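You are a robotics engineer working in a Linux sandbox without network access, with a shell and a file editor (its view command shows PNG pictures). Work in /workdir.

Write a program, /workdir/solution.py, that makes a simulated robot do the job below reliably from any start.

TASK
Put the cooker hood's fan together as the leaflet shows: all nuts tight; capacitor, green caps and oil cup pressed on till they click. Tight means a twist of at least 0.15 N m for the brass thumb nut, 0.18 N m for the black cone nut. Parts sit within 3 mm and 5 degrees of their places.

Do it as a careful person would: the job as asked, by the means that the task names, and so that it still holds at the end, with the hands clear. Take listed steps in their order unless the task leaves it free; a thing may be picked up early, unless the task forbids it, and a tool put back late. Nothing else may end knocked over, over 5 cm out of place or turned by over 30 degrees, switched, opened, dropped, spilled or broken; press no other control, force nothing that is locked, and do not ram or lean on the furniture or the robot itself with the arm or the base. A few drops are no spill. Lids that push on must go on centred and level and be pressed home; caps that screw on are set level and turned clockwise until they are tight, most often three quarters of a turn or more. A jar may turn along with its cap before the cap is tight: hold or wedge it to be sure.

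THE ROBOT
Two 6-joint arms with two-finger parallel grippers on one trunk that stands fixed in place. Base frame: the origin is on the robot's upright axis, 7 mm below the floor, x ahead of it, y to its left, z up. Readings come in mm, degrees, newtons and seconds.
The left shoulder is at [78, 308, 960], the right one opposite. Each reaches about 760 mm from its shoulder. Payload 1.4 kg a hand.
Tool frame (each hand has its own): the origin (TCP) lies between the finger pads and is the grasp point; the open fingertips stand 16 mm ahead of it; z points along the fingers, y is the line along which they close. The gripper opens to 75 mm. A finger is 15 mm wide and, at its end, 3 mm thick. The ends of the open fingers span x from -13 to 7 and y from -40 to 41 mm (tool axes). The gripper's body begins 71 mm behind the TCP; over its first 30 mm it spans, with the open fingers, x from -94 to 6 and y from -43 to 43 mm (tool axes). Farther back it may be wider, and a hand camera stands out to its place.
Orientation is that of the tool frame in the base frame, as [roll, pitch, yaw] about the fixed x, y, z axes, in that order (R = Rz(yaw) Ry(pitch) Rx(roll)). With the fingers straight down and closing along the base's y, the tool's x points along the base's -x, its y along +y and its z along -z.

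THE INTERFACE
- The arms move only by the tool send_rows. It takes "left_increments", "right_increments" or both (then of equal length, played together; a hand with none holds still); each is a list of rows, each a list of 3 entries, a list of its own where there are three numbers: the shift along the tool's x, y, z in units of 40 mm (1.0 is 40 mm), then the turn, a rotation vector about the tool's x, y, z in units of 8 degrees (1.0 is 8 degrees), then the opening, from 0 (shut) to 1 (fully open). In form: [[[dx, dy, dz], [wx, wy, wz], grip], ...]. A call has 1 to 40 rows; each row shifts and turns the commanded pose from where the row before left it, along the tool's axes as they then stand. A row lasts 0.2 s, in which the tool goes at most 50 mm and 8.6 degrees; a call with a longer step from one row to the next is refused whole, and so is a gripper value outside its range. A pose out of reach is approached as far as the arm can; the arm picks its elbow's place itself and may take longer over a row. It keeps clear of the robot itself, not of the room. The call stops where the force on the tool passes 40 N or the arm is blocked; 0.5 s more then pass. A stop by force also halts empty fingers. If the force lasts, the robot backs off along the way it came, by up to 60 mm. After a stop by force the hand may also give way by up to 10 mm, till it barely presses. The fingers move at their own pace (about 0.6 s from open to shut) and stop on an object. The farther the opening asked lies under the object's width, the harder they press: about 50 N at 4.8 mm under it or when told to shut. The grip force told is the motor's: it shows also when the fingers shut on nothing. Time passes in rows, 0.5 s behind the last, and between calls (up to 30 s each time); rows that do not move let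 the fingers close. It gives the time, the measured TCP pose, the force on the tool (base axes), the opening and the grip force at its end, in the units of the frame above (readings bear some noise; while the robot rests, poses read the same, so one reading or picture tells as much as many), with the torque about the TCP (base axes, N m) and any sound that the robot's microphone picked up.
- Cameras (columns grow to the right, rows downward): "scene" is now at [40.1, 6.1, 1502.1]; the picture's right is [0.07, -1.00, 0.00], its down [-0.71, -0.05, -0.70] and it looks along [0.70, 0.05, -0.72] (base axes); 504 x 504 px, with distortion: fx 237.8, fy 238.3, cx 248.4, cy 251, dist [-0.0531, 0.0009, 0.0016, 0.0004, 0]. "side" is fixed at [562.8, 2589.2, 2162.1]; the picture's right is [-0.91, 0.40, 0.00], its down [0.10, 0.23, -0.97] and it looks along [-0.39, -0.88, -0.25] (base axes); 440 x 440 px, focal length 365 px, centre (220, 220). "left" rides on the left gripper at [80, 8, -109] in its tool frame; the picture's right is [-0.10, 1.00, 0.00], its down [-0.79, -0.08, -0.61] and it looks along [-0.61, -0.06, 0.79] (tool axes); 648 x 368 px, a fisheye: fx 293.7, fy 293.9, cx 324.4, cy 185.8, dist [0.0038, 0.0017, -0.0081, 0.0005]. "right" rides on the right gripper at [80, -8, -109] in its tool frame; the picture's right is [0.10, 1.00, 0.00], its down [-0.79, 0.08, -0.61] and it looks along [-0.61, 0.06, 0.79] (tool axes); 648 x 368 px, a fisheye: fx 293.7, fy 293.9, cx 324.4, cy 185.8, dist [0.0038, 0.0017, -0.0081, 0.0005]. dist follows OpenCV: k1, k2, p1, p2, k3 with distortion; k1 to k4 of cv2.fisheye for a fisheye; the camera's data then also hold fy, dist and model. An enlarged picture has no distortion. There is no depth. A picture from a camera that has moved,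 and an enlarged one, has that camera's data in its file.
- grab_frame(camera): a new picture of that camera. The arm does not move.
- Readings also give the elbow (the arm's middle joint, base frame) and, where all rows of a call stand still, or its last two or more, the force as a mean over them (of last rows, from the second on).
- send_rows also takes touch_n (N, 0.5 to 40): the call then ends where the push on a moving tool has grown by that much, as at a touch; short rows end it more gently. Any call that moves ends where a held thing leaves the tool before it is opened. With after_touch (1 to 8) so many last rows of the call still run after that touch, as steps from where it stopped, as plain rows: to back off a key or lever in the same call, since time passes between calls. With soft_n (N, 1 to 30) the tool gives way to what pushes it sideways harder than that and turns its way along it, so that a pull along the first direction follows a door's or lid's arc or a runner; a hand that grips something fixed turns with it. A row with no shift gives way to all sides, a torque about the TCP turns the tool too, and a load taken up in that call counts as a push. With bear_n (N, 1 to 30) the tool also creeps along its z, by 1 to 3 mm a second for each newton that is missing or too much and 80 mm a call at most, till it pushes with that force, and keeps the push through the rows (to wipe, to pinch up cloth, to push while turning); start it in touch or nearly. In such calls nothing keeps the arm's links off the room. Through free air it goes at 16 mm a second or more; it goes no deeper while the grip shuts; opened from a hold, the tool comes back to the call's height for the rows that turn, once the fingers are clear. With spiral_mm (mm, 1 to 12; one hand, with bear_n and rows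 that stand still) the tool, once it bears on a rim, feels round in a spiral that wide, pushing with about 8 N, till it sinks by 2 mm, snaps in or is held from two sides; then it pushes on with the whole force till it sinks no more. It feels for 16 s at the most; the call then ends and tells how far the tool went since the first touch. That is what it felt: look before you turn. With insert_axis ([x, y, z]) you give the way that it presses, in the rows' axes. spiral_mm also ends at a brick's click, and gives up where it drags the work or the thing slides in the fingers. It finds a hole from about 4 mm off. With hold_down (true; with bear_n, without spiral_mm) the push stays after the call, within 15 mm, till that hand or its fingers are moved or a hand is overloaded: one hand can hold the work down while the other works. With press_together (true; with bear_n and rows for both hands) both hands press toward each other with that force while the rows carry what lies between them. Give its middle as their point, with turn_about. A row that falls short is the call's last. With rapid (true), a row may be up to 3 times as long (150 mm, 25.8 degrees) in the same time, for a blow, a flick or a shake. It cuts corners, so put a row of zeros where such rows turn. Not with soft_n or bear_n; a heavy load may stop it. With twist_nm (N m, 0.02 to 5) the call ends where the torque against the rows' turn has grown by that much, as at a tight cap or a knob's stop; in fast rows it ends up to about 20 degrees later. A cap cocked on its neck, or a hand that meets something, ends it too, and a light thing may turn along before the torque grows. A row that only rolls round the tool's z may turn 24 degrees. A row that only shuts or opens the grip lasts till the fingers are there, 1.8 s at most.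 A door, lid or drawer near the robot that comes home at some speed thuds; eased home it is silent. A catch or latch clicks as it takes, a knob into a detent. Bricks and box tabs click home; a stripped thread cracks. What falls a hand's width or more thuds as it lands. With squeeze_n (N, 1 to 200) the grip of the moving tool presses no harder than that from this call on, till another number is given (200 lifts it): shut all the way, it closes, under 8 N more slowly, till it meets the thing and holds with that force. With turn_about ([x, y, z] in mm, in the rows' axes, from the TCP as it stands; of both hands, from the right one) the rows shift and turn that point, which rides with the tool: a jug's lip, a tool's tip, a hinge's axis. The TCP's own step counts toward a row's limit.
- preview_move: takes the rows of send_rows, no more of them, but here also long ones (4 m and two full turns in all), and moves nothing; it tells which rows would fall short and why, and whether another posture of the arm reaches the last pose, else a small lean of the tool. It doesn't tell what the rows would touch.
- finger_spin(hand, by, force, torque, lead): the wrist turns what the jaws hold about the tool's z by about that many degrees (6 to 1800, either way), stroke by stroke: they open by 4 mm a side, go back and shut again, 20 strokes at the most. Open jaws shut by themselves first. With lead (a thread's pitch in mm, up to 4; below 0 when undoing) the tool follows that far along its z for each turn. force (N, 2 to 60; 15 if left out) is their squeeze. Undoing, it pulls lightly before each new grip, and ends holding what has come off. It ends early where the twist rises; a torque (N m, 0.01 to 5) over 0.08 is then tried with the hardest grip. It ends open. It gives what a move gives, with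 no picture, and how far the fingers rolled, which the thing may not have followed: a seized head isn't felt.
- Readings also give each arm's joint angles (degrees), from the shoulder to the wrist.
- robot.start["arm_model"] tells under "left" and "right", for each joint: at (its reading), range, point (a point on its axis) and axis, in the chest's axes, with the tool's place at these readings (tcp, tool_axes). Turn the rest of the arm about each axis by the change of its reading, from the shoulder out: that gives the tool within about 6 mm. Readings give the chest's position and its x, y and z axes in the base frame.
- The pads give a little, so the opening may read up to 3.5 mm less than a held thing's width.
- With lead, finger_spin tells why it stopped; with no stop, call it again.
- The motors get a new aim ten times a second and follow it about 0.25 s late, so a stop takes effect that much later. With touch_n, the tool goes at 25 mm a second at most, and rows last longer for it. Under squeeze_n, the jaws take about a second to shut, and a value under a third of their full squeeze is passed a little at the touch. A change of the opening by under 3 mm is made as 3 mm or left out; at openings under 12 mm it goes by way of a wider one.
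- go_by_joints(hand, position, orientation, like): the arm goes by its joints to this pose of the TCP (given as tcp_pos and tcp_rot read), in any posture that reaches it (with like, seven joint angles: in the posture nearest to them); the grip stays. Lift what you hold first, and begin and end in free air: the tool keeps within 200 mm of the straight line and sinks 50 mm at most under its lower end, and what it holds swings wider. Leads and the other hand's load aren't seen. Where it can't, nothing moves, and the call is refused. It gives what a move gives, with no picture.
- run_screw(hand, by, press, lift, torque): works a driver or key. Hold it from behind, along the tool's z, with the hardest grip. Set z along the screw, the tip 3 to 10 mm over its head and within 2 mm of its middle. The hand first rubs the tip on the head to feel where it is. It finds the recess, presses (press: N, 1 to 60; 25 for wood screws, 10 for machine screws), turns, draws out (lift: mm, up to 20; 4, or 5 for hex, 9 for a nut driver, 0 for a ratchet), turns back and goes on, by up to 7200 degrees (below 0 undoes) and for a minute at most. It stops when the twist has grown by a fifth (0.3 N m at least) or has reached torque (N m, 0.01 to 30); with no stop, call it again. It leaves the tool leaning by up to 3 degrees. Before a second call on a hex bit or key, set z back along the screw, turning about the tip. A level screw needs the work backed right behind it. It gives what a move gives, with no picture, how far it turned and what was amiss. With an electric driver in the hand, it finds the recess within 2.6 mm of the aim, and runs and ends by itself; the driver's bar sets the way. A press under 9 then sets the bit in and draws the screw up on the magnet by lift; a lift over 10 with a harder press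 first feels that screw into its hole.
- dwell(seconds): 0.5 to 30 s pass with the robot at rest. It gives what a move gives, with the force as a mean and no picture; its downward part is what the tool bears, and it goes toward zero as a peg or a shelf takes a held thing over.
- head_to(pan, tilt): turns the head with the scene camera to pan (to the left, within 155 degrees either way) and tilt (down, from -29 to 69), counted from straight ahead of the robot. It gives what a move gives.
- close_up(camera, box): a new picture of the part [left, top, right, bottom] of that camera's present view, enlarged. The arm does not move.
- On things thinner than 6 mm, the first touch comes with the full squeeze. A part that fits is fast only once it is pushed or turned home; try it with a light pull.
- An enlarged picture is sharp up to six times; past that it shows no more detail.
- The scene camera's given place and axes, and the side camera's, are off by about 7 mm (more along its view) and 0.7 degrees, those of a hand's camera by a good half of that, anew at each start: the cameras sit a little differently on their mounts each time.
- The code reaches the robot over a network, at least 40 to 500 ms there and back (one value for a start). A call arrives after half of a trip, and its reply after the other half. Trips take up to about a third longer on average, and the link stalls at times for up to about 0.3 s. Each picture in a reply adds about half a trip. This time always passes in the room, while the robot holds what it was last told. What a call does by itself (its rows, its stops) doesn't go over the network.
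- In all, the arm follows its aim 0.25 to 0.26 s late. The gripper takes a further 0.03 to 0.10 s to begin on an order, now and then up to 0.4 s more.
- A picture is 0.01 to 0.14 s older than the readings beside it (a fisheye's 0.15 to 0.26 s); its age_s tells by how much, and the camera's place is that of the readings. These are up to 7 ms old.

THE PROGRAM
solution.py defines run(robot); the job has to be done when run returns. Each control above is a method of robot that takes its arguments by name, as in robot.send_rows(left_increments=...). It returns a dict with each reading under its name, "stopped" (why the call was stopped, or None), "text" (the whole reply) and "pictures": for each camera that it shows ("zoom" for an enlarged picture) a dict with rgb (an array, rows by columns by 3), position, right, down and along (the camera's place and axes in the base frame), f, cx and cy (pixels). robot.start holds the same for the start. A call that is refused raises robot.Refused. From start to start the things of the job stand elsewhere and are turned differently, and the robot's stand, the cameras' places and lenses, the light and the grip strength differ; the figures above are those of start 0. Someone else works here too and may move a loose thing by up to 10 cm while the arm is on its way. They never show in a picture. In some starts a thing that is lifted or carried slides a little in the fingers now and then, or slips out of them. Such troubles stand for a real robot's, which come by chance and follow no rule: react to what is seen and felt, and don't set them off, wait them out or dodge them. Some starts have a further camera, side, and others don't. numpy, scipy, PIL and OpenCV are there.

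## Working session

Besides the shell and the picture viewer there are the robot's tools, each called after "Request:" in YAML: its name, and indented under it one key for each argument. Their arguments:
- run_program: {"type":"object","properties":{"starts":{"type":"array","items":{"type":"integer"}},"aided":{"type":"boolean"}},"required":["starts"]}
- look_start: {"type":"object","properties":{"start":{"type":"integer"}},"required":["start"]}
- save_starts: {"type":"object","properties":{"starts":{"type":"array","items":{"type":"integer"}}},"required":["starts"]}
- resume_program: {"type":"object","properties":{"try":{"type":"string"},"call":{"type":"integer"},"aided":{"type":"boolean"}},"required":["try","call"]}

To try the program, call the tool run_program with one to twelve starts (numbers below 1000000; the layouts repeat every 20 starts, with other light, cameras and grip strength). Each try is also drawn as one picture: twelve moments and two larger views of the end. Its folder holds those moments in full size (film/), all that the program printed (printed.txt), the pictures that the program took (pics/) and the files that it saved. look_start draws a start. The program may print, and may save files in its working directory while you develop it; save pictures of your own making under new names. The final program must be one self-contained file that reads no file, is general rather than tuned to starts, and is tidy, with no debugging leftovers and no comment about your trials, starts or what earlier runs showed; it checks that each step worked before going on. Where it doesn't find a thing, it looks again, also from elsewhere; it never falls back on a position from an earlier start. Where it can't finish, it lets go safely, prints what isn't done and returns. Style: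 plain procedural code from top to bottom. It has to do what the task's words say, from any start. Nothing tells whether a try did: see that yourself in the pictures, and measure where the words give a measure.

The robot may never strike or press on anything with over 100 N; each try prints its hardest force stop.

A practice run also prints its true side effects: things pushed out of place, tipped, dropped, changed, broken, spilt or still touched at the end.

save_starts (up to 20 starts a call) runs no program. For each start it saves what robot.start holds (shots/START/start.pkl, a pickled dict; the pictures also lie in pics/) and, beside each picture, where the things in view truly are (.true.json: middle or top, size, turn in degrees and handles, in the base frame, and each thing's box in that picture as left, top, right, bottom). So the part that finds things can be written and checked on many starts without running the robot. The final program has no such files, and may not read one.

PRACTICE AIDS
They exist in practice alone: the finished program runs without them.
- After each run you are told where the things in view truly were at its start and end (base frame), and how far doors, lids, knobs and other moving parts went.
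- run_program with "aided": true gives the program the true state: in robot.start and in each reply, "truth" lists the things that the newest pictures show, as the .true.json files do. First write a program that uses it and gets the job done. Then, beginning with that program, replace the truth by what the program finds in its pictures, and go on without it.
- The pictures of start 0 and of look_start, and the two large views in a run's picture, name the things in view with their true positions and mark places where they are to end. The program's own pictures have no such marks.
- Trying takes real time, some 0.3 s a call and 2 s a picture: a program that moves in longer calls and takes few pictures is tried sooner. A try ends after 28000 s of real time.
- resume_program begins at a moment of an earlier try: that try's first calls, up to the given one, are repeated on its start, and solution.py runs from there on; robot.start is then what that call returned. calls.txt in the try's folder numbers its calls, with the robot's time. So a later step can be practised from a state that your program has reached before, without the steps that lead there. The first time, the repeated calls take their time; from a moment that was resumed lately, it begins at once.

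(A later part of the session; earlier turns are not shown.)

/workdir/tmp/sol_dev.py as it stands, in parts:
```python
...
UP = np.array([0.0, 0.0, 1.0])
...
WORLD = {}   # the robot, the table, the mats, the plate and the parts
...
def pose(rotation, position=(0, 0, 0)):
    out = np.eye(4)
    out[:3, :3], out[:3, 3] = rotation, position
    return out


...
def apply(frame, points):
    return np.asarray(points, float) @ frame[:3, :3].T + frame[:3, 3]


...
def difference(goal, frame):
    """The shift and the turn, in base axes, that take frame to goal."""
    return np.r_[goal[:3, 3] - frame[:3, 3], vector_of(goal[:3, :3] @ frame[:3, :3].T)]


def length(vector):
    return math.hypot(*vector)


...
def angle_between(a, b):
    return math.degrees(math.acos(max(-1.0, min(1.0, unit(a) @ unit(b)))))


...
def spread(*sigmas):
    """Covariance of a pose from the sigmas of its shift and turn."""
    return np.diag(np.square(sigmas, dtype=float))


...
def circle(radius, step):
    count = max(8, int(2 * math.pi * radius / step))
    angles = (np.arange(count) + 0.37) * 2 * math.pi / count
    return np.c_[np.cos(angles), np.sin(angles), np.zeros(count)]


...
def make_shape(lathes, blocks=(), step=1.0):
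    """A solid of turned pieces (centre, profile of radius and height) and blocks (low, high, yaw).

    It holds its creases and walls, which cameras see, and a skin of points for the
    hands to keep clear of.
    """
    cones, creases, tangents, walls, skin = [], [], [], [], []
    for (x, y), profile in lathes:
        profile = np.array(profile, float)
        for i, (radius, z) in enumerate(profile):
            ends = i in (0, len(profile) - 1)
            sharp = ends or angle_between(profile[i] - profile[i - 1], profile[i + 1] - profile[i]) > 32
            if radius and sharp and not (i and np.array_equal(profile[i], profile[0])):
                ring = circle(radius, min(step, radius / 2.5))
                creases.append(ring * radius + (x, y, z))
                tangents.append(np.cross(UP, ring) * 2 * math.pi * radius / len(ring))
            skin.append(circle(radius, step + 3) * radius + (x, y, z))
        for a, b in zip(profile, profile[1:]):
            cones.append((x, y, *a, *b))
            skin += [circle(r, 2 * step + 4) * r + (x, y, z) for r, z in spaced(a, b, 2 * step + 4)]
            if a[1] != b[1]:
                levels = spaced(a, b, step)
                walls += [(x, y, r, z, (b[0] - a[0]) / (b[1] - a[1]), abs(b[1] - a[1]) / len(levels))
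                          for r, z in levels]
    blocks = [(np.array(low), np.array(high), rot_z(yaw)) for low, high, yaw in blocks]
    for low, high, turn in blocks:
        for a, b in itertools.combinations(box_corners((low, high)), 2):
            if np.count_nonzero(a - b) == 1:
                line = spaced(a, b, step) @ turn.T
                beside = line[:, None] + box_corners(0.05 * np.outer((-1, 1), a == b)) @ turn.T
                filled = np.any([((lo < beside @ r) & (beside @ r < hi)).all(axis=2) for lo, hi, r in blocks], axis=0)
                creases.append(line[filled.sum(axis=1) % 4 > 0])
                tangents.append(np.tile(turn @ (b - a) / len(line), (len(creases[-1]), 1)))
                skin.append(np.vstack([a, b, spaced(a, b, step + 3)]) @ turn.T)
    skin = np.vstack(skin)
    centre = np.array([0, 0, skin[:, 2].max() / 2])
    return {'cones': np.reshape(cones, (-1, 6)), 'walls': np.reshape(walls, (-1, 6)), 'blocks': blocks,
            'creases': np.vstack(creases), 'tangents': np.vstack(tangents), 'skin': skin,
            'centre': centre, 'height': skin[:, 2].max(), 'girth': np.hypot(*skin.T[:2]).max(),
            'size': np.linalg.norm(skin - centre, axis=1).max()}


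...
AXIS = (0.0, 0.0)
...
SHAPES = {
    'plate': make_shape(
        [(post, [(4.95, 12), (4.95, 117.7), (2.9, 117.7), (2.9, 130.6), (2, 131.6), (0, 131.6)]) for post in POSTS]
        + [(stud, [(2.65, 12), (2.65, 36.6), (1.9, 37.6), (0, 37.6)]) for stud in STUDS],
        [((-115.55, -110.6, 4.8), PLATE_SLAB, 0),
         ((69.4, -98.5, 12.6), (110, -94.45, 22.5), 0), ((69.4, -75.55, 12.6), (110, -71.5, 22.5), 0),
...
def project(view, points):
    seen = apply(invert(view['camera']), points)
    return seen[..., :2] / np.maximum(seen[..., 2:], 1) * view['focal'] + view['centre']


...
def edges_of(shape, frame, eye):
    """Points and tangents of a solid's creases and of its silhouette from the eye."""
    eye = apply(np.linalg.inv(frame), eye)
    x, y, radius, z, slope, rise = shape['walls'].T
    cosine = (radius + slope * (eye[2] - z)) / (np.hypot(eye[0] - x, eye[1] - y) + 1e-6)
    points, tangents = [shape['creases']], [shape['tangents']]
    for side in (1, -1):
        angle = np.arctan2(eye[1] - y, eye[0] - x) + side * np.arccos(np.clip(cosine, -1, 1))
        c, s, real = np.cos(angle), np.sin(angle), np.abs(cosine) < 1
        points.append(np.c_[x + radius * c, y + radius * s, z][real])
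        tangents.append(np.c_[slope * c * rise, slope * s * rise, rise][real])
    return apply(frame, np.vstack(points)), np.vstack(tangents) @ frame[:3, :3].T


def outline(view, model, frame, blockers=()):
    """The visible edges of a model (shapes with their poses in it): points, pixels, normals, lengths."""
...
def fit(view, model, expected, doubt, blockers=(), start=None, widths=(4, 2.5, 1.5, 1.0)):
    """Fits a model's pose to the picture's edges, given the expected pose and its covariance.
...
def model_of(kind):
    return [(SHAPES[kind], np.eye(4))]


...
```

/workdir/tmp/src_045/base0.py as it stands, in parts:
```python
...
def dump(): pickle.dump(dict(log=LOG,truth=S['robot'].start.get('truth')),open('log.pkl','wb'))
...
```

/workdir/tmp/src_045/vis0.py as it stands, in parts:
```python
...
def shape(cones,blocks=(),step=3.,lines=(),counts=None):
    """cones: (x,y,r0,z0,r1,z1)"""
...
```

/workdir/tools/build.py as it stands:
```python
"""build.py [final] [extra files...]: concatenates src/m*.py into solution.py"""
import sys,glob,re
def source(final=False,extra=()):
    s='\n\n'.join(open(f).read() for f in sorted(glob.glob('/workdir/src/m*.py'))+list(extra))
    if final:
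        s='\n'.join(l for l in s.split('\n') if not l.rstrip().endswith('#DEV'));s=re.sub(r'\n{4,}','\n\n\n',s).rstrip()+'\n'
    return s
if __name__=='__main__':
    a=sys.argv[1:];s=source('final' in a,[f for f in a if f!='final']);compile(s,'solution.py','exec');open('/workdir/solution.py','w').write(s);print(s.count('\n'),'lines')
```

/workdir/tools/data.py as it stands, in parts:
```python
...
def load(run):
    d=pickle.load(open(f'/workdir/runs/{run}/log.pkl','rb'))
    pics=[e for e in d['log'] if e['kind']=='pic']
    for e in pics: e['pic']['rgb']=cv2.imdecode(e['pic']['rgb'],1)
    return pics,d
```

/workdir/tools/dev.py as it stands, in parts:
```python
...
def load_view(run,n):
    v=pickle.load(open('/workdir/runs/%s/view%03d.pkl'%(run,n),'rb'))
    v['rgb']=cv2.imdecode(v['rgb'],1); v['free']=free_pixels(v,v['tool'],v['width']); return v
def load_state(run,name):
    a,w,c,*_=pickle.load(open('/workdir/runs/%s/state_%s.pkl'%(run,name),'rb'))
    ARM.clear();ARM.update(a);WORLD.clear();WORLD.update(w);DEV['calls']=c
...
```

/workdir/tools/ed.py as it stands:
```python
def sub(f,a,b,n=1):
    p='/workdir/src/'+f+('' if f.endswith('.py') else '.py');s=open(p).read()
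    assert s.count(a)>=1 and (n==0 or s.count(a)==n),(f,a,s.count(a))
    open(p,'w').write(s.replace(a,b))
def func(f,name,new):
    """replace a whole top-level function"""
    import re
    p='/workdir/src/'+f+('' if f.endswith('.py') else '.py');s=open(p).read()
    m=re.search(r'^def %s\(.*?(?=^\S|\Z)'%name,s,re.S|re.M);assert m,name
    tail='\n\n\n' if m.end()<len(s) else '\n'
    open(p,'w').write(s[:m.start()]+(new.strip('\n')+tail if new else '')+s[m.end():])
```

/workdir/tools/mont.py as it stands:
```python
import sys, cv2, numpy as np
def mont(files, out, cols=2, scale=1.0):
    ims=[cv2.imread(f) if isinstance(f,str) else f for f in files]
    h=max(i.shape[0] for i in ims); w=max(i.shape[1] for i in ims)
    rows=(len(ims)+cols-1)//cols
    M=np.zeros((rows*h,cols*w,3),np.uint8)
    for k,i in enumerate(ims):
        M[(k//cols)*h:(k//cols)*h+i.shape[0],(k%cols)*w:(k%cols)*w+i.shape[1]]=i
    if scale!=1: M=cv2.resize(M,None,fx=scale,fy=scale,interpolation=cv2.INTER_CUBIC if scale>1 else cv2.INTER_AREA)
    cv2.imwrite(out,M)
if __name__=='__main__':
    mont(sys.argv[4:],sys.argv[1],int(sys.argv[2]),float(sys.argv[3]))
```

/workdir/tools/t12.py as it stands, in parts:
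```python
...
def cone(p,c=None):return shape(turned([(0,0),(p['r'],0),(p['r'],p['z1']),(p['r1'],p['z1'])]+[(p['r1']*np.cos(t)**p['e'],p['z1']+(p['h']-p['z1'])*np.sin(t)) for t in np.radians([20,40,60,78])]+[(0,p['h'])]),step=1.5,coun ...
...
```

View /workdir/tmp/m.jpg

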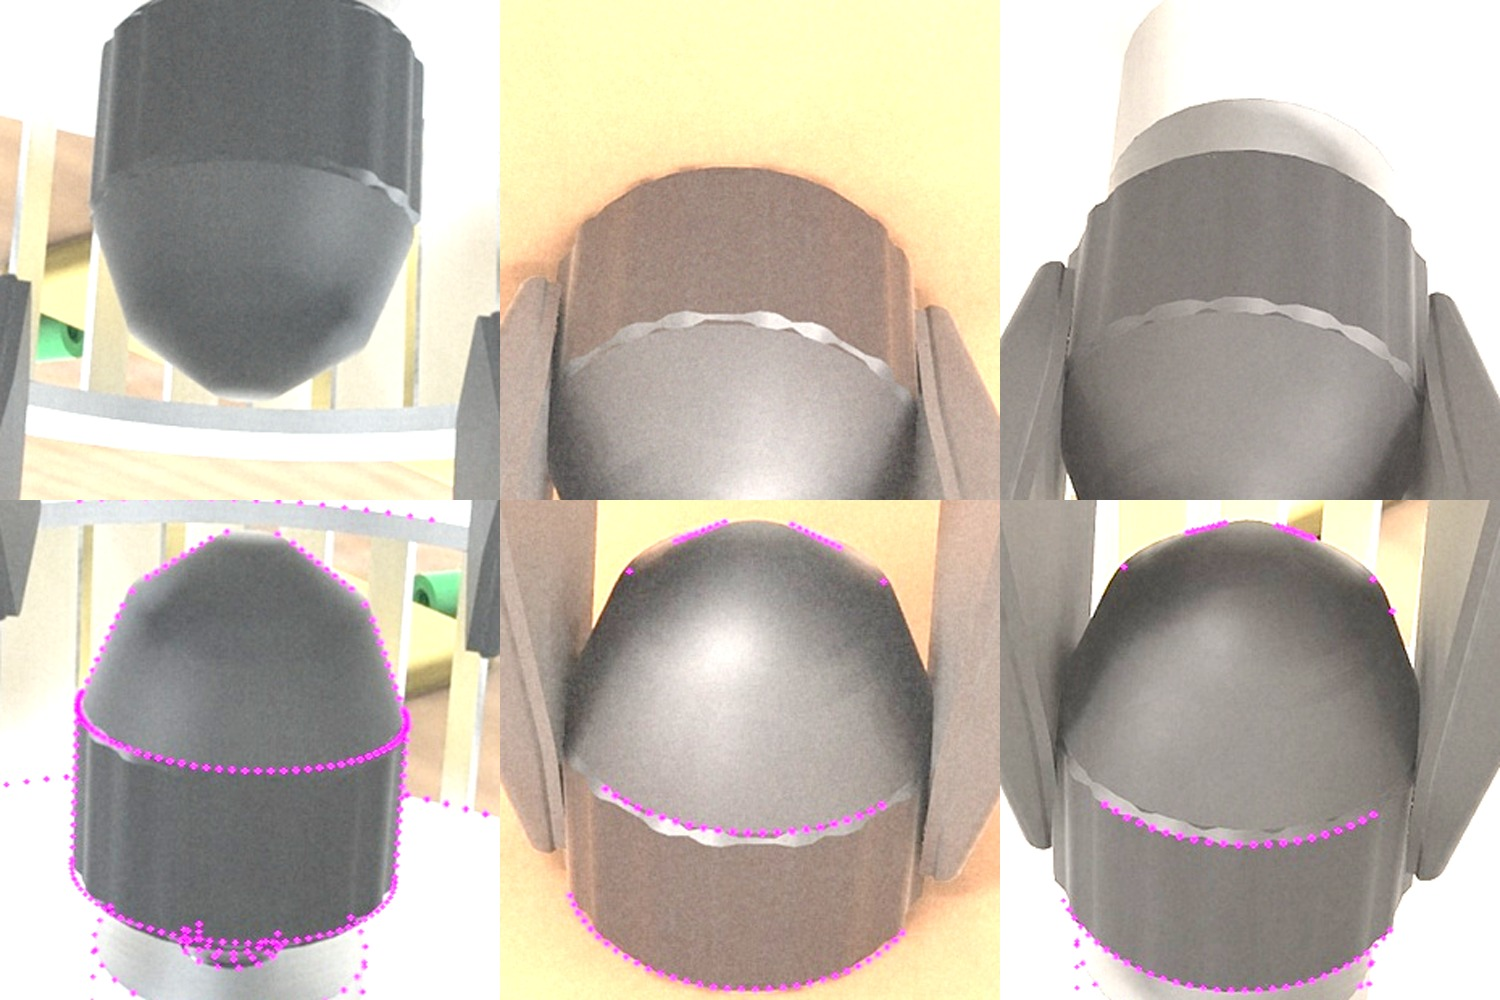

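```bash
cd /workdir && cat > /tmp/e.py <<'E'
from ed import *
sub('m2_shapes','''    It holds its creases and walls, which cameras see, and a skin of points for the
    hands to keep clear of.
    """
    cones, creases, tangents, walls, skin = [], [], [], [], []
    for (x, y), profile in lathes:
        profile = np.array(profile, float)
        for i, (radius, z) in enumerate(profile):
            ends = i in (0, len(profile) - 1)
            sharp = ends or angle_between(profile[i] - profile[i - 1], profile[i + 1] - profile[i]) > 32
            if radius and sharp and not (i and np.array_equal(profile[i], profile[0])):
                ring = circle(radius, min(step, radius / 2.5))
                creases.append(ring * radius + (x, y, z))
                tangents.append(np.cross(UP, ring) * 2 * math.pi * radius / len(ring))
''','''    It holds its creases and walls, which cameras see, and a skin of points for the
    hands to keep clear of. A blunt crease shows only where it is part of the silhouette.
    """
    cones, creases, tangents, flanks, walls, skin = [], [], [], [], [], []
    for (x, y), profile in lathes:
        profile = np.array(profile, float)
        for i, (radius, z) in enumerate(profile):
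            sides = np.diff(profile[max(i - 1, 0):i + 2], axis=0)
            if len(sides) < 2 or angle_between(*sides) > 41:
                sides = np.array([(1, 0), (-1, 0)])
            if radius and not (i and np.array_equal(profile[i], profile[0])):
                ring = circle(radius, min(step, radius / 2.5))
                creases.append(ring * radius + (x, y, z))
                tangents.append(np.cross(UP, ring) * 2 * math.pi * radius / len(ring))
                flanks.append(ring[:, None] * sides[:, 1:] - UP * sides[:, :1])
''')
sub('m2_shapes','''(len(creases[-1]), 1)))
''','''(len(creases[-1]), 1)))
                flanks.append(np.tile((UP, -UP), (len(creases[-1]), 1, 1)))
''')
sub('m2_shapes',"'tangents': np.vstack(tangents), 'skin': skin,","'tangents': np.vstack(tangents), 'flanks': np.vstack(flanks), 'skin': skin,")
sub('m5_vision','''    points, tangents = [shape['creases']], [shape['tangents']]
''','''    shown = np.einsum('nij,nj->ni', shape['flanks'], eye - shape['creases']).prod(axis=1) <= 0
    points, tangents = [shape['creases'][shown]], [shape['tangents'][shown]]
''')
E
cd tools && PYTHONPATH=.:$PYTHONPATH python3 /tmp/e.py && cat > u54.py <<'E'
from dev import *
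import re
for k,s in SHAPES.items():
    b=s['creases'][np.abs(s['flanks'].sum(1)).sum(1)>1e-6]
    if len(b):print(k,np.unique(np.c_[np.hypot(*b.T[:2]),b[:,2]].round(1),axis=0).tolist()[:8])
out=[]
for f in sorted(glob.glob('/workdir/runs/038_*/log.txt')+glob.glob('/workdir/runs/045_*/log.txt')):
    run=f.split('/')[3]
    if not os.path.exists('/workdir/runs/%s/state_9.pkl'%run):continue
    load_state(run,'9');on=False;c=0
    for l in open(f):
        if 'STEP' in l:on='cone' in l
        if not on:continue
        m=re.search(r'PICK \w+ cone nut \(.*\) \[(.*)\]',l)
        if m:p=np.array(m[1].split(),float)
        m=re.search(r'sight part (\d+) ([\d.]+)',l);m2=re.search(r'SEAT cone nut (\d+) ([\d.]+) \[(.*)\]',l)
        if m and float(m[2])>0.5: n=int(m[1]);fr=pose(np.eye(3),p);t='part'
        elif m2 and float(m2[2])>0.5 and c<3: c+=1;n=int(m2[1]);fr=WORLD['plate']['pose']@pose(np.eye(3),np.array(m2[3].split(),float));t='seat'
        else:continue
        v=load_view(run,n);r=fit(v,model_of('cone nut'),fr,spread(2,2,1,.3,.3,.3),widths=(7,4,2.5,1.5,1))
        out.append((run,n,t,r['pose'],r['score']))
pickle.dump(out,open('/workdir/tmp/cone.pkl','wb'));print(len(out),np.array([o[4] for o in out]).round(2))
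E
python3 u54.py
```

```text
plate [[59.4, 36.6], [59.5, 36.6], [59.6, 36.6], [60.2, 36.6], [60.4, 36.6], [61.1, 36.6], [61.4, 36.6], [62.2, 36.6]]
thumb nut [[11.1, 17.3]]
cone nut [[2.2, 30.0], [2.3, 30.0], [3.2, 29.6], [3.3, 29.6], [9.5, 24.8], [9.6, 24.8], [10.3, 23.7], [10.4, 23.7]]
grease guard [[17.9, 40.9], [44.8, 11.5]]
72 [0.67 0.56 0.7  0.66 0.63 0.68 0.68 0.73 0.63 0.64 0.56 0.61 0.67 0.65 0.66 0.19 0.24 0.7  0.54 0.59 0.56 0.56 0.71 0.67 0.69 0.66 0.51 0.69 0.66 0.65 0.57 0.58 0.65 0.58 0.62 0.68 0.64 0.69 0.62 0.64 0.56 0.61 0.7
 0.61 0.64 0.62 0.64 0.63 0.66 0.63 0.61 0.65 0.62 0.64 0.56 0.6  0.65 0.57 0.6  0.66 0.66 0.56 0.54 0.53 0.66 0.61 0.55 0.63 0.62 0.68 0.61 0.64]
```

```bash
cd /workdir/tools && cat > u55.py <<'E'
from dev import *
import dev
from scipy.optimize import minimize
out=[o for o in pickle.load(open('/workdir/tmp/cone.pkl','rb')) if o[4]>0.5][::2]
load_state(out[0][0],'9')
V=[load_view(o[0],o[1]) for o in out]
def shape(p):
    r0,z0,r1,z1,r2,z2,r3,z3,r4=p
    return make_shape([(AXIS,[(0,14),(4,14),(4,0),(r0,z0),(r1,z1)]),(AXIS,[(r2,z2),(r3,z3),(r4,30),(0,30)])])
def cost(p,show=False):
    m=[(shape(p),np.eye(4))];s=[];d=[]
    for v,o in zip(V,out):
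        r=fit(v,m,o[3],spread(1,1,0.6,.3,.3,.3),(),o[3],widths=(4,2.5,1.5,1));s.append(r['score']);d.append(difference(r['pose'],o[3]))
    if show:print(np.round(s,2),np.mean(d,0).round(2))
    return -np.mean(s)
p=np.array([13.7,0.3,13.7,14.6,13.1,15,10,24.2,3.]);best=cost(p);print(best)
for step in (0.4,0.2,0.1):
    for it in range(2):
        for i in range(len(p)):
            for sg in (1,-1):
                moved=False
                while True:
                    q=p.copy();q[i]+=sg*step;c=cost(q)
                    if c<best-3e-4:p,best,moved=q,c,True
                    else:break
                if moved:break
    print(step,p.round(2),best,flush=True)
cost(p,True)
E
time python3 u55.py
```

```text
-0.5582836666428531
0.4 [14.1  0.3 14.1 14.6 13.9 14.6 10.  24.6  2.6] -0.6267830936799934
0.2 [13.9 -0.1 14.1 14.8 13.9 14.6 10.  24.6  2.4] -0.6438831665966421
0.1 [13.9 -0.  14.  14.7 13.9 14.6 10.  24.5  2.4] -0.6553788435444377
[0.7  0.74 0.65 0.7  0.63 0.58 0.7  0.67 0.56 0.57 0.72 0.7  0.61 0.69 0.59 0.69 0.63 0.7  0.66 0.61 0.73 0.67 0.65 0.68 0.68 0.65 0.63 0.68 0.65 0.69 0.58 0.71 0.59 0.61 0.63] [ 0.2   0.25 -0.16 -0.    0.05 -0.  ]
real	0m37.288s
user	0m36.667s
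sys	0m0.381s
```

```bash
cd /workdir/tools && sed -e 's/r0,z0,r1,z1,r2,z2,r3,z3,r4=p/r0,z1,r2,r3,z3,r4=p;r1=r0;z0=0;z2=z1/' -e 's/p=np.array(\[13.7.*\]);best/p=np.array([13.8,15,12.8,10,24.2,3.]);best/' -e 's/def cost(p,show=False):/def cost(p,show=False):\n    if p[0]-p[2]<0.7:return 0/' u55.py > u56.py && cat >> u56.py <<'E'
ims=[]
for v,o in list(zip(V,out))[3::6]:
    m=[(shape(p),np.eye(4))];r=fit(v,m,o[3],spread(1,1,0.6,.3,.3,.3),(),o[3],widths=(4,2.5,1.5,1))
    c=project(v,apply(r['pose'],15*UP));h=20*v['focal']/length(r['pose'][:3,3]+15*UP-v['camera'][:3,3]);k=250/h
    M=np.array([[k,0,250-k*c[0]],[0,k,250-k*c[1]]]);im=cv2.warpAffine(v['rgb'][:,:,::-1],M,(500,500),flags=cv2.INTER_CUBIC);im=np.uint8(255*np.clip(im/150.,0,1)**0.7)
    for x,y in outline(v,m,r['pose'])[1]@M[:,:2].T+M[:,2]:cv2.circle(im,(int(x*8),int(y*8)),10,(255,0,255),-1,cv2.LINE_AA,3)
    ims.append(im[::-1,::-1])
cv2.imwrite('/workdir/tmp/m.jpg',np.vstack([np.hstack(ims[:3]),np.hstack(ims[3:6])]),[1,90])
E
python3 u56.py
```

```text
-0.4928997225131437
0.4 [13.8 14.6 12.8 10.4 23.8  2.2] -0.543755315185601
0.2 [13.8 14.6 13.  10.2 24.   2. ] -0.5656412534848941
0.1 [13.8 14.6 13.1 10.1 24.   2. ] -0.5749152690185014
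[0.6  0.6  0.55 0.54 0.58 0.55 0.63 0.57 0.51 0.55 0.61 0.6  0.52 0.61 0.56 0.6  0.53 0.59 0.58 0.58 0.63 0.58 0.57 0.54 0.58 0.6  0.6  0.65 0.55 0.55 0.55 0.65 0.5  0.56 0.57] [-0.35 -0.26  0.92  0.1  -0.1  -0.  ]
```

View /workdir/tmp/m.jpg

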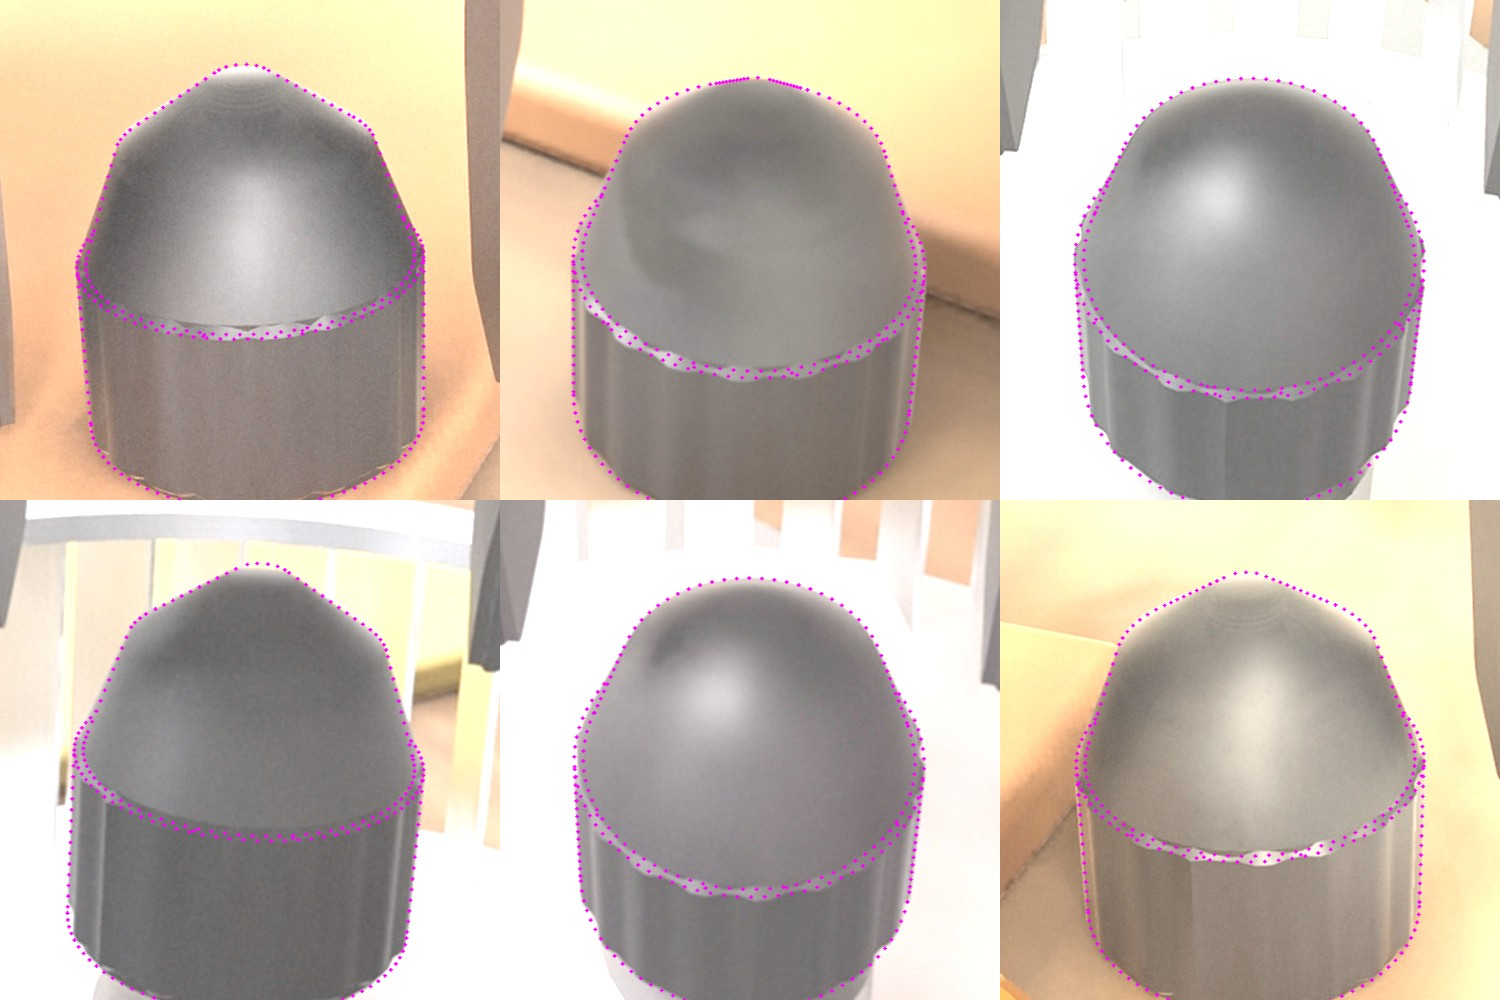

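```bash
cd /workdir && cat > /tmp/sl.py <<'E'
import re,glob,numpy as np,sys,collections
np.set_printoptions(precision=1,suppress=True,linewidth=150)
tot=collections.defaultdict(list);fst=collections.defaultdict(list)
for f in sorted(glob.glob('runs/045*/log.txt')+glob.glob('runs/038*/log.txt')):
    k=None
    for l in open(f):
        m=re.search(r'PICK \w+ (.*) \((.*?)\)',l)
        if m:k=m[1];g=m[2];i=0;landed=False;acc=np.zeros(6)
        if ('LANDED' in l or 'WIGGLE' in l) and not landed:landed=True;tot[k].append(acc)
        m=re.search(r' load (\d+) ([\d.]+) \[(.*)\]',l)
        if m and k:
            v=np.array(m[3].split(),float);i+=1
            if i==1:fst[k].append(v)
            else:acc=acc+v
            if i>1 and not landed and (np.linalg.norm(v[:3])>1.6 or np.linalg.norm(v[3:])>3.5):print(f[14:17],k,g,i,m[1],m[2],v)
for k in tot:print(k,len(tot[k]),'first',np.median(fst[k],0),'later',np.median(tot[k],0),1.5*np.median(np.abs(tot[k]-np.median(tot[k],0)),0))
E
python3 /tmp/sl.py; grep -h "SEAT cone" runs/045*/log.txt runs/038*/log.txt | awk '{gsub(/[][]/," ");if($10<89.5)printf "%s/%s ",$10,$11}'
```

```text
122 thumb nut 315, 12, 0 6 189 0.61 [ 1.9  0.1 -0.3 -0.8  1.3  0.1]
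122 thumb nut 75, 36, 0 4 237 0.7 [ 0.9 -0.1  1.4  0.3 -0.4 -0.2]
122 housing 240, 24, 1 2 363 0.74 [-0.9  1.6  1.4 -1.  -0.4 -0.2]
122 housing 105, 36, -1 2 369 0.78 [ 1.5 -4.9  1.5  1.9  0.2 -1.4]
124 housing 75, 18, -1 2 257 0.71 [-0.3 -2.6  1.5  1.3 -0.2 -0.1]
126 rubber mount 300, 12, 0 5 124 0.7 [-0.6  0.  -0.1 -0.4 -5.6  0.1]
126 rubber mount 0, 12, 0 5 137 0.85 [-0.8 -0.  -1.   0.7 -6.2 -0.1]
126 cone nut 0, 24, 0 2 249 0.64 [-1.3  0.4  0.2 -1.  -5.7  0.3]
126 grease guard 255, 54, 0 2 331 0.76 [-1.8 -0.1  2.2  0.1 -4.6 -0.1]
127 rubber mount 345, 12, 0 2 173 0.57 [ 1.6 -0.1 -1.9  0.2 -0.  -0. ]
127 rubber mount 345, 12, 0 5 176 0.6 [-0.7  0.1  0.5 -1.5 -3.7  0.3]
127 cone nut 225, 24, 0 2 328 0.6 [ 1.8  0.4 -1.  -1.   5.6  0.6]
127 housing 30, 42, -1 2 355 0.71 [-0.3 -2.9  1.6  1.3 -0.6 -0.6]
128 rubber mount 75, 12, 0 2 76 0.73 [ 3.1  0.2 -4.  -0.3  2.1  0.1]
129 cone nut 30, 24, 0 2 213 0.56 [ 1.1  0.2 -0.6 -0.3  4.5  0.2]
129 housing 45, 18, -1 3 239 0.69 [23.6 -0.4 -8.9  0.4 12.   0.3]
131 thumb nut 0, 36, 0 4 140 0.69 [-0.5  0.6  0.3 -1.5  4.9  1.4]
132 housing 195, 30, -1 2 273 0.75 [-6.3 -4.6  6.1  1.6 -4.1 -1.6]
136 capacitor 270, 18, 0 2 59 0.58 [ 2.3  0.   6.2 -0.1  0.  -0.1]
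136 capacitor 270, 18, 0 4 61 0.53 [-0.1 -0.1  2.3  0.6  1.7 -0.7]
137 capacitor 270, 60, 0 2 51 0.96 [ 0.8  0.1 -1.9 -0.  -0.1 -0. ]
137 thumb nut 15, 18, 0 4 177 0.66 [ 0.7 -0.1  0.5 -0.1  3.8  0. ]
137 thumb nut 15, 18, 0 7 180 0.59 [-0.8 -0.  -0.1  0.  -3.9  0. ]
137 housing 105, 36, 1 2 247 0.67 [-1.7  5.1  4.8 -2.4 -1.7  1.3]
137 housing 105, 36, 1 3 251 0.7 [12.6  3.4 -7.4 -1.1  6.5  1.1]
137 housing 105, 36, 1 4 252 0.72 [ 1.1 -3.1 -2.8  1.3  1.1 -1. ]
137 housing 105, 36, 1 5 253 0.72 [ 0.9 -1.7 -1.6  0.6  0.8 -0.5]
137 housing 105, 36, 1 6 254 0.69 [ 1.1 -1.7 -1.7  0.5  1.  -0.7]
137 housing 105, 36, 1 8 256 0.58 [-1.  -6.7 -5.7  2.9  1.  -2.7]
142 thumb nut 195, 54, 0 4 204 0.56 [ 1.3  0.1 -1.1  0.   4.1 -0. ]
142 thumb nut 195, 54, 0 5 205 0.72 [-1.  -0.1  1.5 -0.2 -3.8  0. ]
142 housing 240, 24, 1 2 271 0.78 [-0.6  2.1  1.4 -1.1 -0.4  0.1]
146 capacitor 270, 60, 0 2 51 0.89 [ 0.8 -0.3 -1.7 -0.3  4.  -0.1]
146 cone nut 0, 18, 0 4 226 0.68 [-1.7 -0.   0.6  0.1 -5.9 -0. ]
147 rubber mount 165, 12, 0 2 144 0.58 [ 2.9 -0.  -3.9  0.  -0.4 -0.1]
147 rubber mount 345, 12, 0 2 213 0.73 [ 3.6 -0.1 -4.7 -0.1  2.4  0.1]
148 capacitor 270, 42, 0 8 74 0.9 [ 3.5 -0.  -0.   0.3 12.7  0. ]
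148 thumb nut 330, 12, 0 5 213 0.69 [-1.4 -0.1  1.1  0.1 -3.2 -0. ]
148 housing 270, 36, -1 2 311 0.81 [-2.5 -0.1  1.6  0.7 -1.1  0.8]
148 housing 210, 36, -1 2 317 0.78 [-0.4 -2.4  1.9  1.3 -0.5 -0.3]
151 capacitor 270, 60, 0 2 61 0.95 [ 1.   0.2 -2.1 -0.   0.1 -0.1]
151 rubber mount 15, 30, 0 2 82 0.74 [ 0.4 -0.   1.7 -0.   0.3 -0. ]
151 cone nut 285, 18, 0 2 260 0.74 [-0.6  0.2 -1.  -0.3 -6.1  0. ]
152 capacitor 90, -78, 0 2 56 0.94 [ 1.1  0.1  6.1  0.8  1.2 -0.3]
152 rubber mount 180, 12, 0 6 87 0.78 [ -6.5   0.8  -0.4  -5.5 -35.9  -1.3]
152 housing 255, 30, 1 2 284 0.78 [-1.7  4.8  4.5 -1.2 -1.8  2.6]
153 housing 60, 30, 1 2 291 0.74 [-1.   2.6  2.  -1.3 -0.7  0.3]
155 thumb nut 150, 12, 0 2 165 0.67 [-2.4  0.1  2.3 -0.7 -2.6  0.1]
156 rubber mount 30, 18, 0 2 102 0.66 [-1.9 -0.   2.9 -0.1 -4.9  0. ]
156 rubber mount 30, 18, 0 7 108 0.67 [-0.3 -0.2 -0.3  1.2 -3.3 -0.4]
156 rubber mount 15, 18, 0 2 134 0.65 [-1.7 -0.1  2.4  0.2 -4.7 -0.1]
156 rubber mount 15, 18, 0 3 135 0.57 [ 1.2  0.  -1.6 -0.1  4.5  0.1]
156 thumb nut 210, 12, 0 5 193 0.59 [-0.3  0.1  0.  -0.8 -3.6  0.1]
156 thumb nut 60, 12, 0 4 244 0.55 [-1.1  0.1  0.5 -0.6 -4.   0.1]
156 thumb nut 60, 12, 0 8 248 0.64 [-0.  -0.1  0.2  0.5  4.4 -0.1]
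157 capacitor 270, 60, 0 2 57 0.97 [ 0.8  0.  -1.8  0.  -0.1 -0.1]
157 thumb nut 180, 102, 0 2 189 0.4 [-8.5 -1.  11.4 -0.1 -5.5 -0.8]
157 housing 105, 30, 1 2 283 0.69 [-0.8  2.4  2.1 -1.  -0.8  0.7]
158 cone nut 300, 24, 0 4 255 0.6 [ 1.1 -0.2  1.4  0.5  3.4 -0.2]
capacitor 25 first [-0.1  0.1  0.1 -0.  -0.   0.1] later [-0.2 -0.   0.2 -0.  -0.  -0.1] [0.7 0.2 0.4 0.3 0.7 0.5]
rubber mount 70 first [-0.3  0.   0.6 -0.1  0.2  0. ] later [-0.2  0.   0.3 -0.1 -0.3  0. ] [0.2 0.1 0.2 0.4 0.4 0.1]
motor 19 first [-0.   0.  -0.1  0.   0.  -0.1] later [-0.   0.1  0.1 -0.1 -0.1 -0. ] [0.1 0.1 0.1 0.1 0.1 0.2]
thumb nut 55 first [-0.1  0.1  0.1  0.1  0.1 -0. ] later [-0.1  0.  -0.   0.  -1.4  0. ] [0.3 0.1 0.4 0.5 0.7 0.1]
spacer 16 first [ 0.  -0.  -0.2 -0.   0.1  0. ] later [ 0.1 -0.  -0.1  0.   0.1 -0. ] [0.1 0.1 0.1 0.1 0.1 0.1]
impeller 16 first [-0.2 -0.  -0.   0.   0.  -0. ] later [-0.   0.   0.  -0.  -0.1  0. ] [0.  0.  0.  0.1 0.1 0.1]
cone nut 16 first [ 0.1 -0.1 -0.3  0.2  0.3 -0.1] later [-0.1  0.   0.1 -0.  -0.4  0. ] [0.5 0.2 0.5 0.5 4.4 0.2]
housing 13 first [-1.3  0.2  0.4 -0.3  0.1 -1. ] later [-0.5 -0.4  1.2  0.4 -0.3  0.2] [1.1 2.8 1.3 1.7 0.7 0.7]
green cap 36 first [ 0.2  0.1 -0.2 -0.1  0.1  0. ] later [ 0.1  0.  -0.1 -0.   0.   0. ] [0.1 0.1 0.2 0.1 0.1 0. ]
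grease guard 12 first [-0.   0.1  0.  -0.2  0.   0.1] later [-0.  -0.   0.1  0.  -0.1 -0. ] [0.  0.  0.1 0.1 0.2 0. ]
oil cup 12 first [ 0.1 -0.   0.   0.   0.1 -0. ] later [-0. -0. -0. -0.  0.  0.] [0.2 0.1 0.2 0.  0.1 0. ]
89.19/0.62 88.36/0.71 89.09/1.27 88.21/0.89 88.67/0.95 87.94/0.4 89.02/0.5 88.04/1.03 89.03/1.32 88.16/0.58 89.04/1.18 88.13/1.04 89.14/0.47 89.38/0.47 89.12/0.43 88.09/0.47 88.13/0.41 88.1/0.74 88.09/0.86 88.14/0.71 88.15/3.22 88.74/0.71 88.04/0.58 88.06/0.47 88.04/0.26 88.16/0.82 88.15/1.05 88.23/1.02 88.24/1.18 88.04/0.25 88.03/0.41 88.02/0.43 87.77/1.28 88.29/0.9 88.25/1.19 
```

```bash
cd /workdir && sed -n 60,209p src/m3_arm.py; cat tools/ed.py; grep -n "LOOKS\[" src/m*.py | grep -v m7_ ; grep -n "LOOKS.items\|least_score" src/m*.py
```

```text
    arm, rows = ARM[hand], []
    for aim in aims:
        step = difference(forward(hand, aim), forward(hand, arm['aim']))
        pieces = 1 + int(max(length(step[:3]) / 46, length(step[3:]) / 8.3))
        rows += [row_to(hand, between) for between in np.linspace(arm['aim'], aim, pieces + 1)[1:]]
    for first in range(0, len(rows), 40):
        reply = WORLD['robot'].send_rows(**{hand + '_increments': rows[first:first + 40]}, **options)
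        take_readings(reply)
        WORLD['clicked'] |= 'click' in reply['text'] or 'snap' in reply['text']
        WORLD['stop'] = reply['stopped'] or ''  #DEV
        odd = [l for l in reply['text'].split('\n') if not l.startswith(('left_', 'right_', 'chest', 'head', 'clock', 'right joints', 'left joints'))]  #DEV
        if odd: note('REPLY', hand, odd)  #DEV
        if reply['stopped'] or 'out of reach' in reply['text']:
            reset_command(hand)
            return False
    return True


def lean(hand, q, force, point=None):
    """The extra command with which a point of the tool, by default its load's foot, pushes with this force."""
    if point is None:
        point = ARM[hand]['hold'][:3, 3] if ARM[hand]['part'] else PAD
    return jacobian(hand, q, point)[:3].T @ force * math.degrees(1) ** 2 / 1000 / STIFFNESS


def sag_per_newton(hand, q):
    return lean(hand, q, UP, apply(ARM[hand]['hold'], SHAPES[ARM[hand]['part']['kind']]['centre']))


def load_sag(hand, q):
    part = ARM[hand]['part']
    return part['weight'] * sag_per_newton(hand, q) if part and 'weight' in part else 0


def at_rest(hand, q):
    """The command that holds the joints, and the load, at q without pulling them either way."""
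    return q + REST_BIAS + load_sag(hand, q)


def leading_aims(hand, path):
    """Commands that run ahead of a joint path by just what friction takes."""
    q = ARM[hand]['q']
    way = np.clip((ARM[hand]['aim'] - at_rest(hand, q)) / drag(hand, q), -1, 1)
    aims = []
    for last, q in zip([q] + list(path), path):
        way = np.clip(way + (q - last) / 0.3, -1, 1)
        aims.append(at_rest(hand, q) + way * drag(hand, q))
    return aims


def follow(hand, path):
    aims = leading_aims(hand, path)
    done = send(hand, aims + [aims[-1], at_rest(hand, path[-1])])  #DEV
    if ARM[hand]['part'] and 'weight' in ARM[hand]['part']: note('residual', path[-1] - ARM[hand]['q'], sag_per_newton(hand, path[-1]))  #DEV
    return done  #DEV
    return send(hand, aims + [aims[-1], at_rest(hand, path[-1])])


def paced(hand, corners, speed):
    """Rows along joint-space corners, of at most speed mm and 7.8 degrees each, easing in and out."""
    dense = [corners[0]] + [q for a, b in zip(corners, corners[1:]) for q in np.linspace(a, b, 9)[1:]]
    frames = [forward(hand, q) for q in dense]
    steps = [difference(b, a) for a, b in zip(frames, frames[1:])]
    times = np.cumsum([0] + [max(length(s[:3]) / speed, length(s[3:]) / 7.8, 1e-6) for s in steps])
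    count = math.ceil(times[-1] + 2)
    rates = np.minimum(np.minimum(np.arange(1, count + 1) / 2, np.arange(count, 0, -1) / 3.3 - 0.12), 1)
    moments = np.cumsum(rates) / rates.sum() * times[-1]
    return list(np.array([np.interp(moments, times, column) for column in np.array(dense).T]).T)


def straight(hand, start, goal):
    """Joint angles along a straight line, as far as the arm reaches."""
    step = difference(goal, start)
    count = 1 + int(max(length(step[:3]) / 12, length(step[3:]) / 5))
    frames = [pose(rotation_of(step[3:] * t) @ start[:3, :3], start[:3, 3] + step[:3] * t)
              for t in np.linspace(0, 1, count + 1)[1:]]
    return list(itertools.takewhile(lambda q: q is not None, (joints_for(hand, f, -2.5) for f in frames)))


def glide(hand, goal, speed=12):
    """Moves the tool along a straight line."""
    corners = straight(hand, tool_now(hand), goal)
    return bool(corners) and follow(hand, paced(hand, [ARM[hand]['q']] + corners, speed))


def bear_along(hand, goal, force, speed):
    """Moves the tool along a straight line while it pushes with a force."""
    path = paced(hand, [ARM[hand]['q']] + straight(hand, tool_now(hand), goal), speed)
    return send(hand, [aim + lean(hand, q, force) for q, aim in zip(path, leading_aims(hand, path))])


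def push(hand, *forces):
    """Lets the held part, or the fingertips, push with these forces in turn."""
    arm = ARM[hand]
    aims = [arm['aim']]
    for force in forces:
        strain = lean(hand, arm['q'], force)
        sliding = np.clip(strain, -1, 1) * (1 if force[2] < -1 else np.array([0, 0, 0, 1, 1, 1]))
        aim = at_rest(hand, arm['q']) + strain + sliding * drag(hand, arm['q'])
        aims += list(np.linspace(aims[-1], aim, 4)[1:]) + [aim]
    return send(hand, aims[1:])


def nudge(hand, step):
    """Shifts sticking joints by fractions of a degree, with one short kick. Slew and elbow keep their command."""
    arm = ARM[hand]
    before = arm['q']
    anchor = np.clip(arm['aim'] - at_rest(hand, before), -1, 1) * (1, 0, 1, 0, 0, 0)
    if np.abs(step).max() > 1:
        aims = leading_aims(hand, [before + step * t for t in (0.5, 0.85, 1, 1)])
        send(hand, [np.where(step, aim, at_rest(hand, before) + anchor) for aim in aims + [at_rest(hand, before + step)]])
        return
    way = np.sign(step) * (np.abs(step) > 0.04)
    which = (way > 0).astype(int), np.arange(6)
    kick = way * (drag(hand, before) + arm['stiction'][which] + 2.1 * np.abs(step))
    send(hand, [at_rest(hand, before) + anchor + kick, at_rest(hand, before + step) + anchor])
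    short = way * (before + step - arm['q'])
    note('nudge', step, arm['q'] - before)  #DEV
    arm['stiction'][which] = np.clip(arm['stiction'][which] + np.clip(0.8 * short, -0.25, 0.25), -0.8, 2)


def correction(hand, error, point, yaw_lever=0.0):
    """The step of the shoulder and the wrist joints that removes a small error."""
    weights = np.array([1, 1, 1, 0, 0, math.radians(yaw_lever)])
    joints = [1, 3, 4, 5] if yaw_lever else [1, 3, 4]
    lever = jacobian(hand, ARM[hand]['q'], point)[:, joints] * weights[:, None]
    step = np.zeros(6)
    step[joints] = np.linalg.solve(lever.T @ lever + 0.02 * np.eye(len(joints)), lever.T @ (weights * error))
    return step


def is_near(hand, goal, within):
    return length((goal - tool_now(hand))[:3, 3]) < within


def trim(hand, goal, within=1.2, tries=4):
    """Brings the TCP the last millimetres to its goal."""
    for _ in range(tries):
        if is_near(hand, goal, within):
            break
        nudge(hand, np.clip(correction(hand, difference(goal, tool_now(hand)), (0, 0, 0)), -2, 2))


def set_jaws(hand, opening, squeeze=200):
    ARM[hand]['opening'] = min(75, opening)
    send(hand, [ARM[hand]['aim']] * (2 if squeeze == 200 else 4), squeeze_n=squeeze)


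def relax(hand):
    send(hand, [at_rest(hand, ARM[hand]['q'])])
def sub(f,a,b,n=1):
    p='/workdir/src/'+f+('' if f.endswith('.py') else '.py');s=open(p).read()
    assert s.count(a)>=1 and (n==0 or s.count(a)==n),(f,a,s.count(a))
    open(p,'w').write(s.replace(a,b))
def func(f,name,new):
    """replace a whole top-level function"""
    import re
    p='/workdir/src/'+f+('' if f.endswith('.py') else '.py');s=open(p).read()
    m=re.search(r'^def %s\(.*?(?=^\S|\Z)'%name,s,re.S|re.M);assert m,name
    tail='\n\n\n' if m.end()<len(s) else '\n'
    open(p,'w').write(s[:m.start()]+(new.strip('\n')+tail if new else '')+s[m.end():])
src/m7_find.py:260:def least_score(kind):
src/m7_find.py:278:    if found['score'] > least_score(kind) and has_its_colour(view, kind, found['pose']):
src/m8_handle.py:118:    if found['score'] < least_score(kind) - 0.08:
src/m9_run.py:132:    for kind, (count, *_) in LOOKS.items():
```

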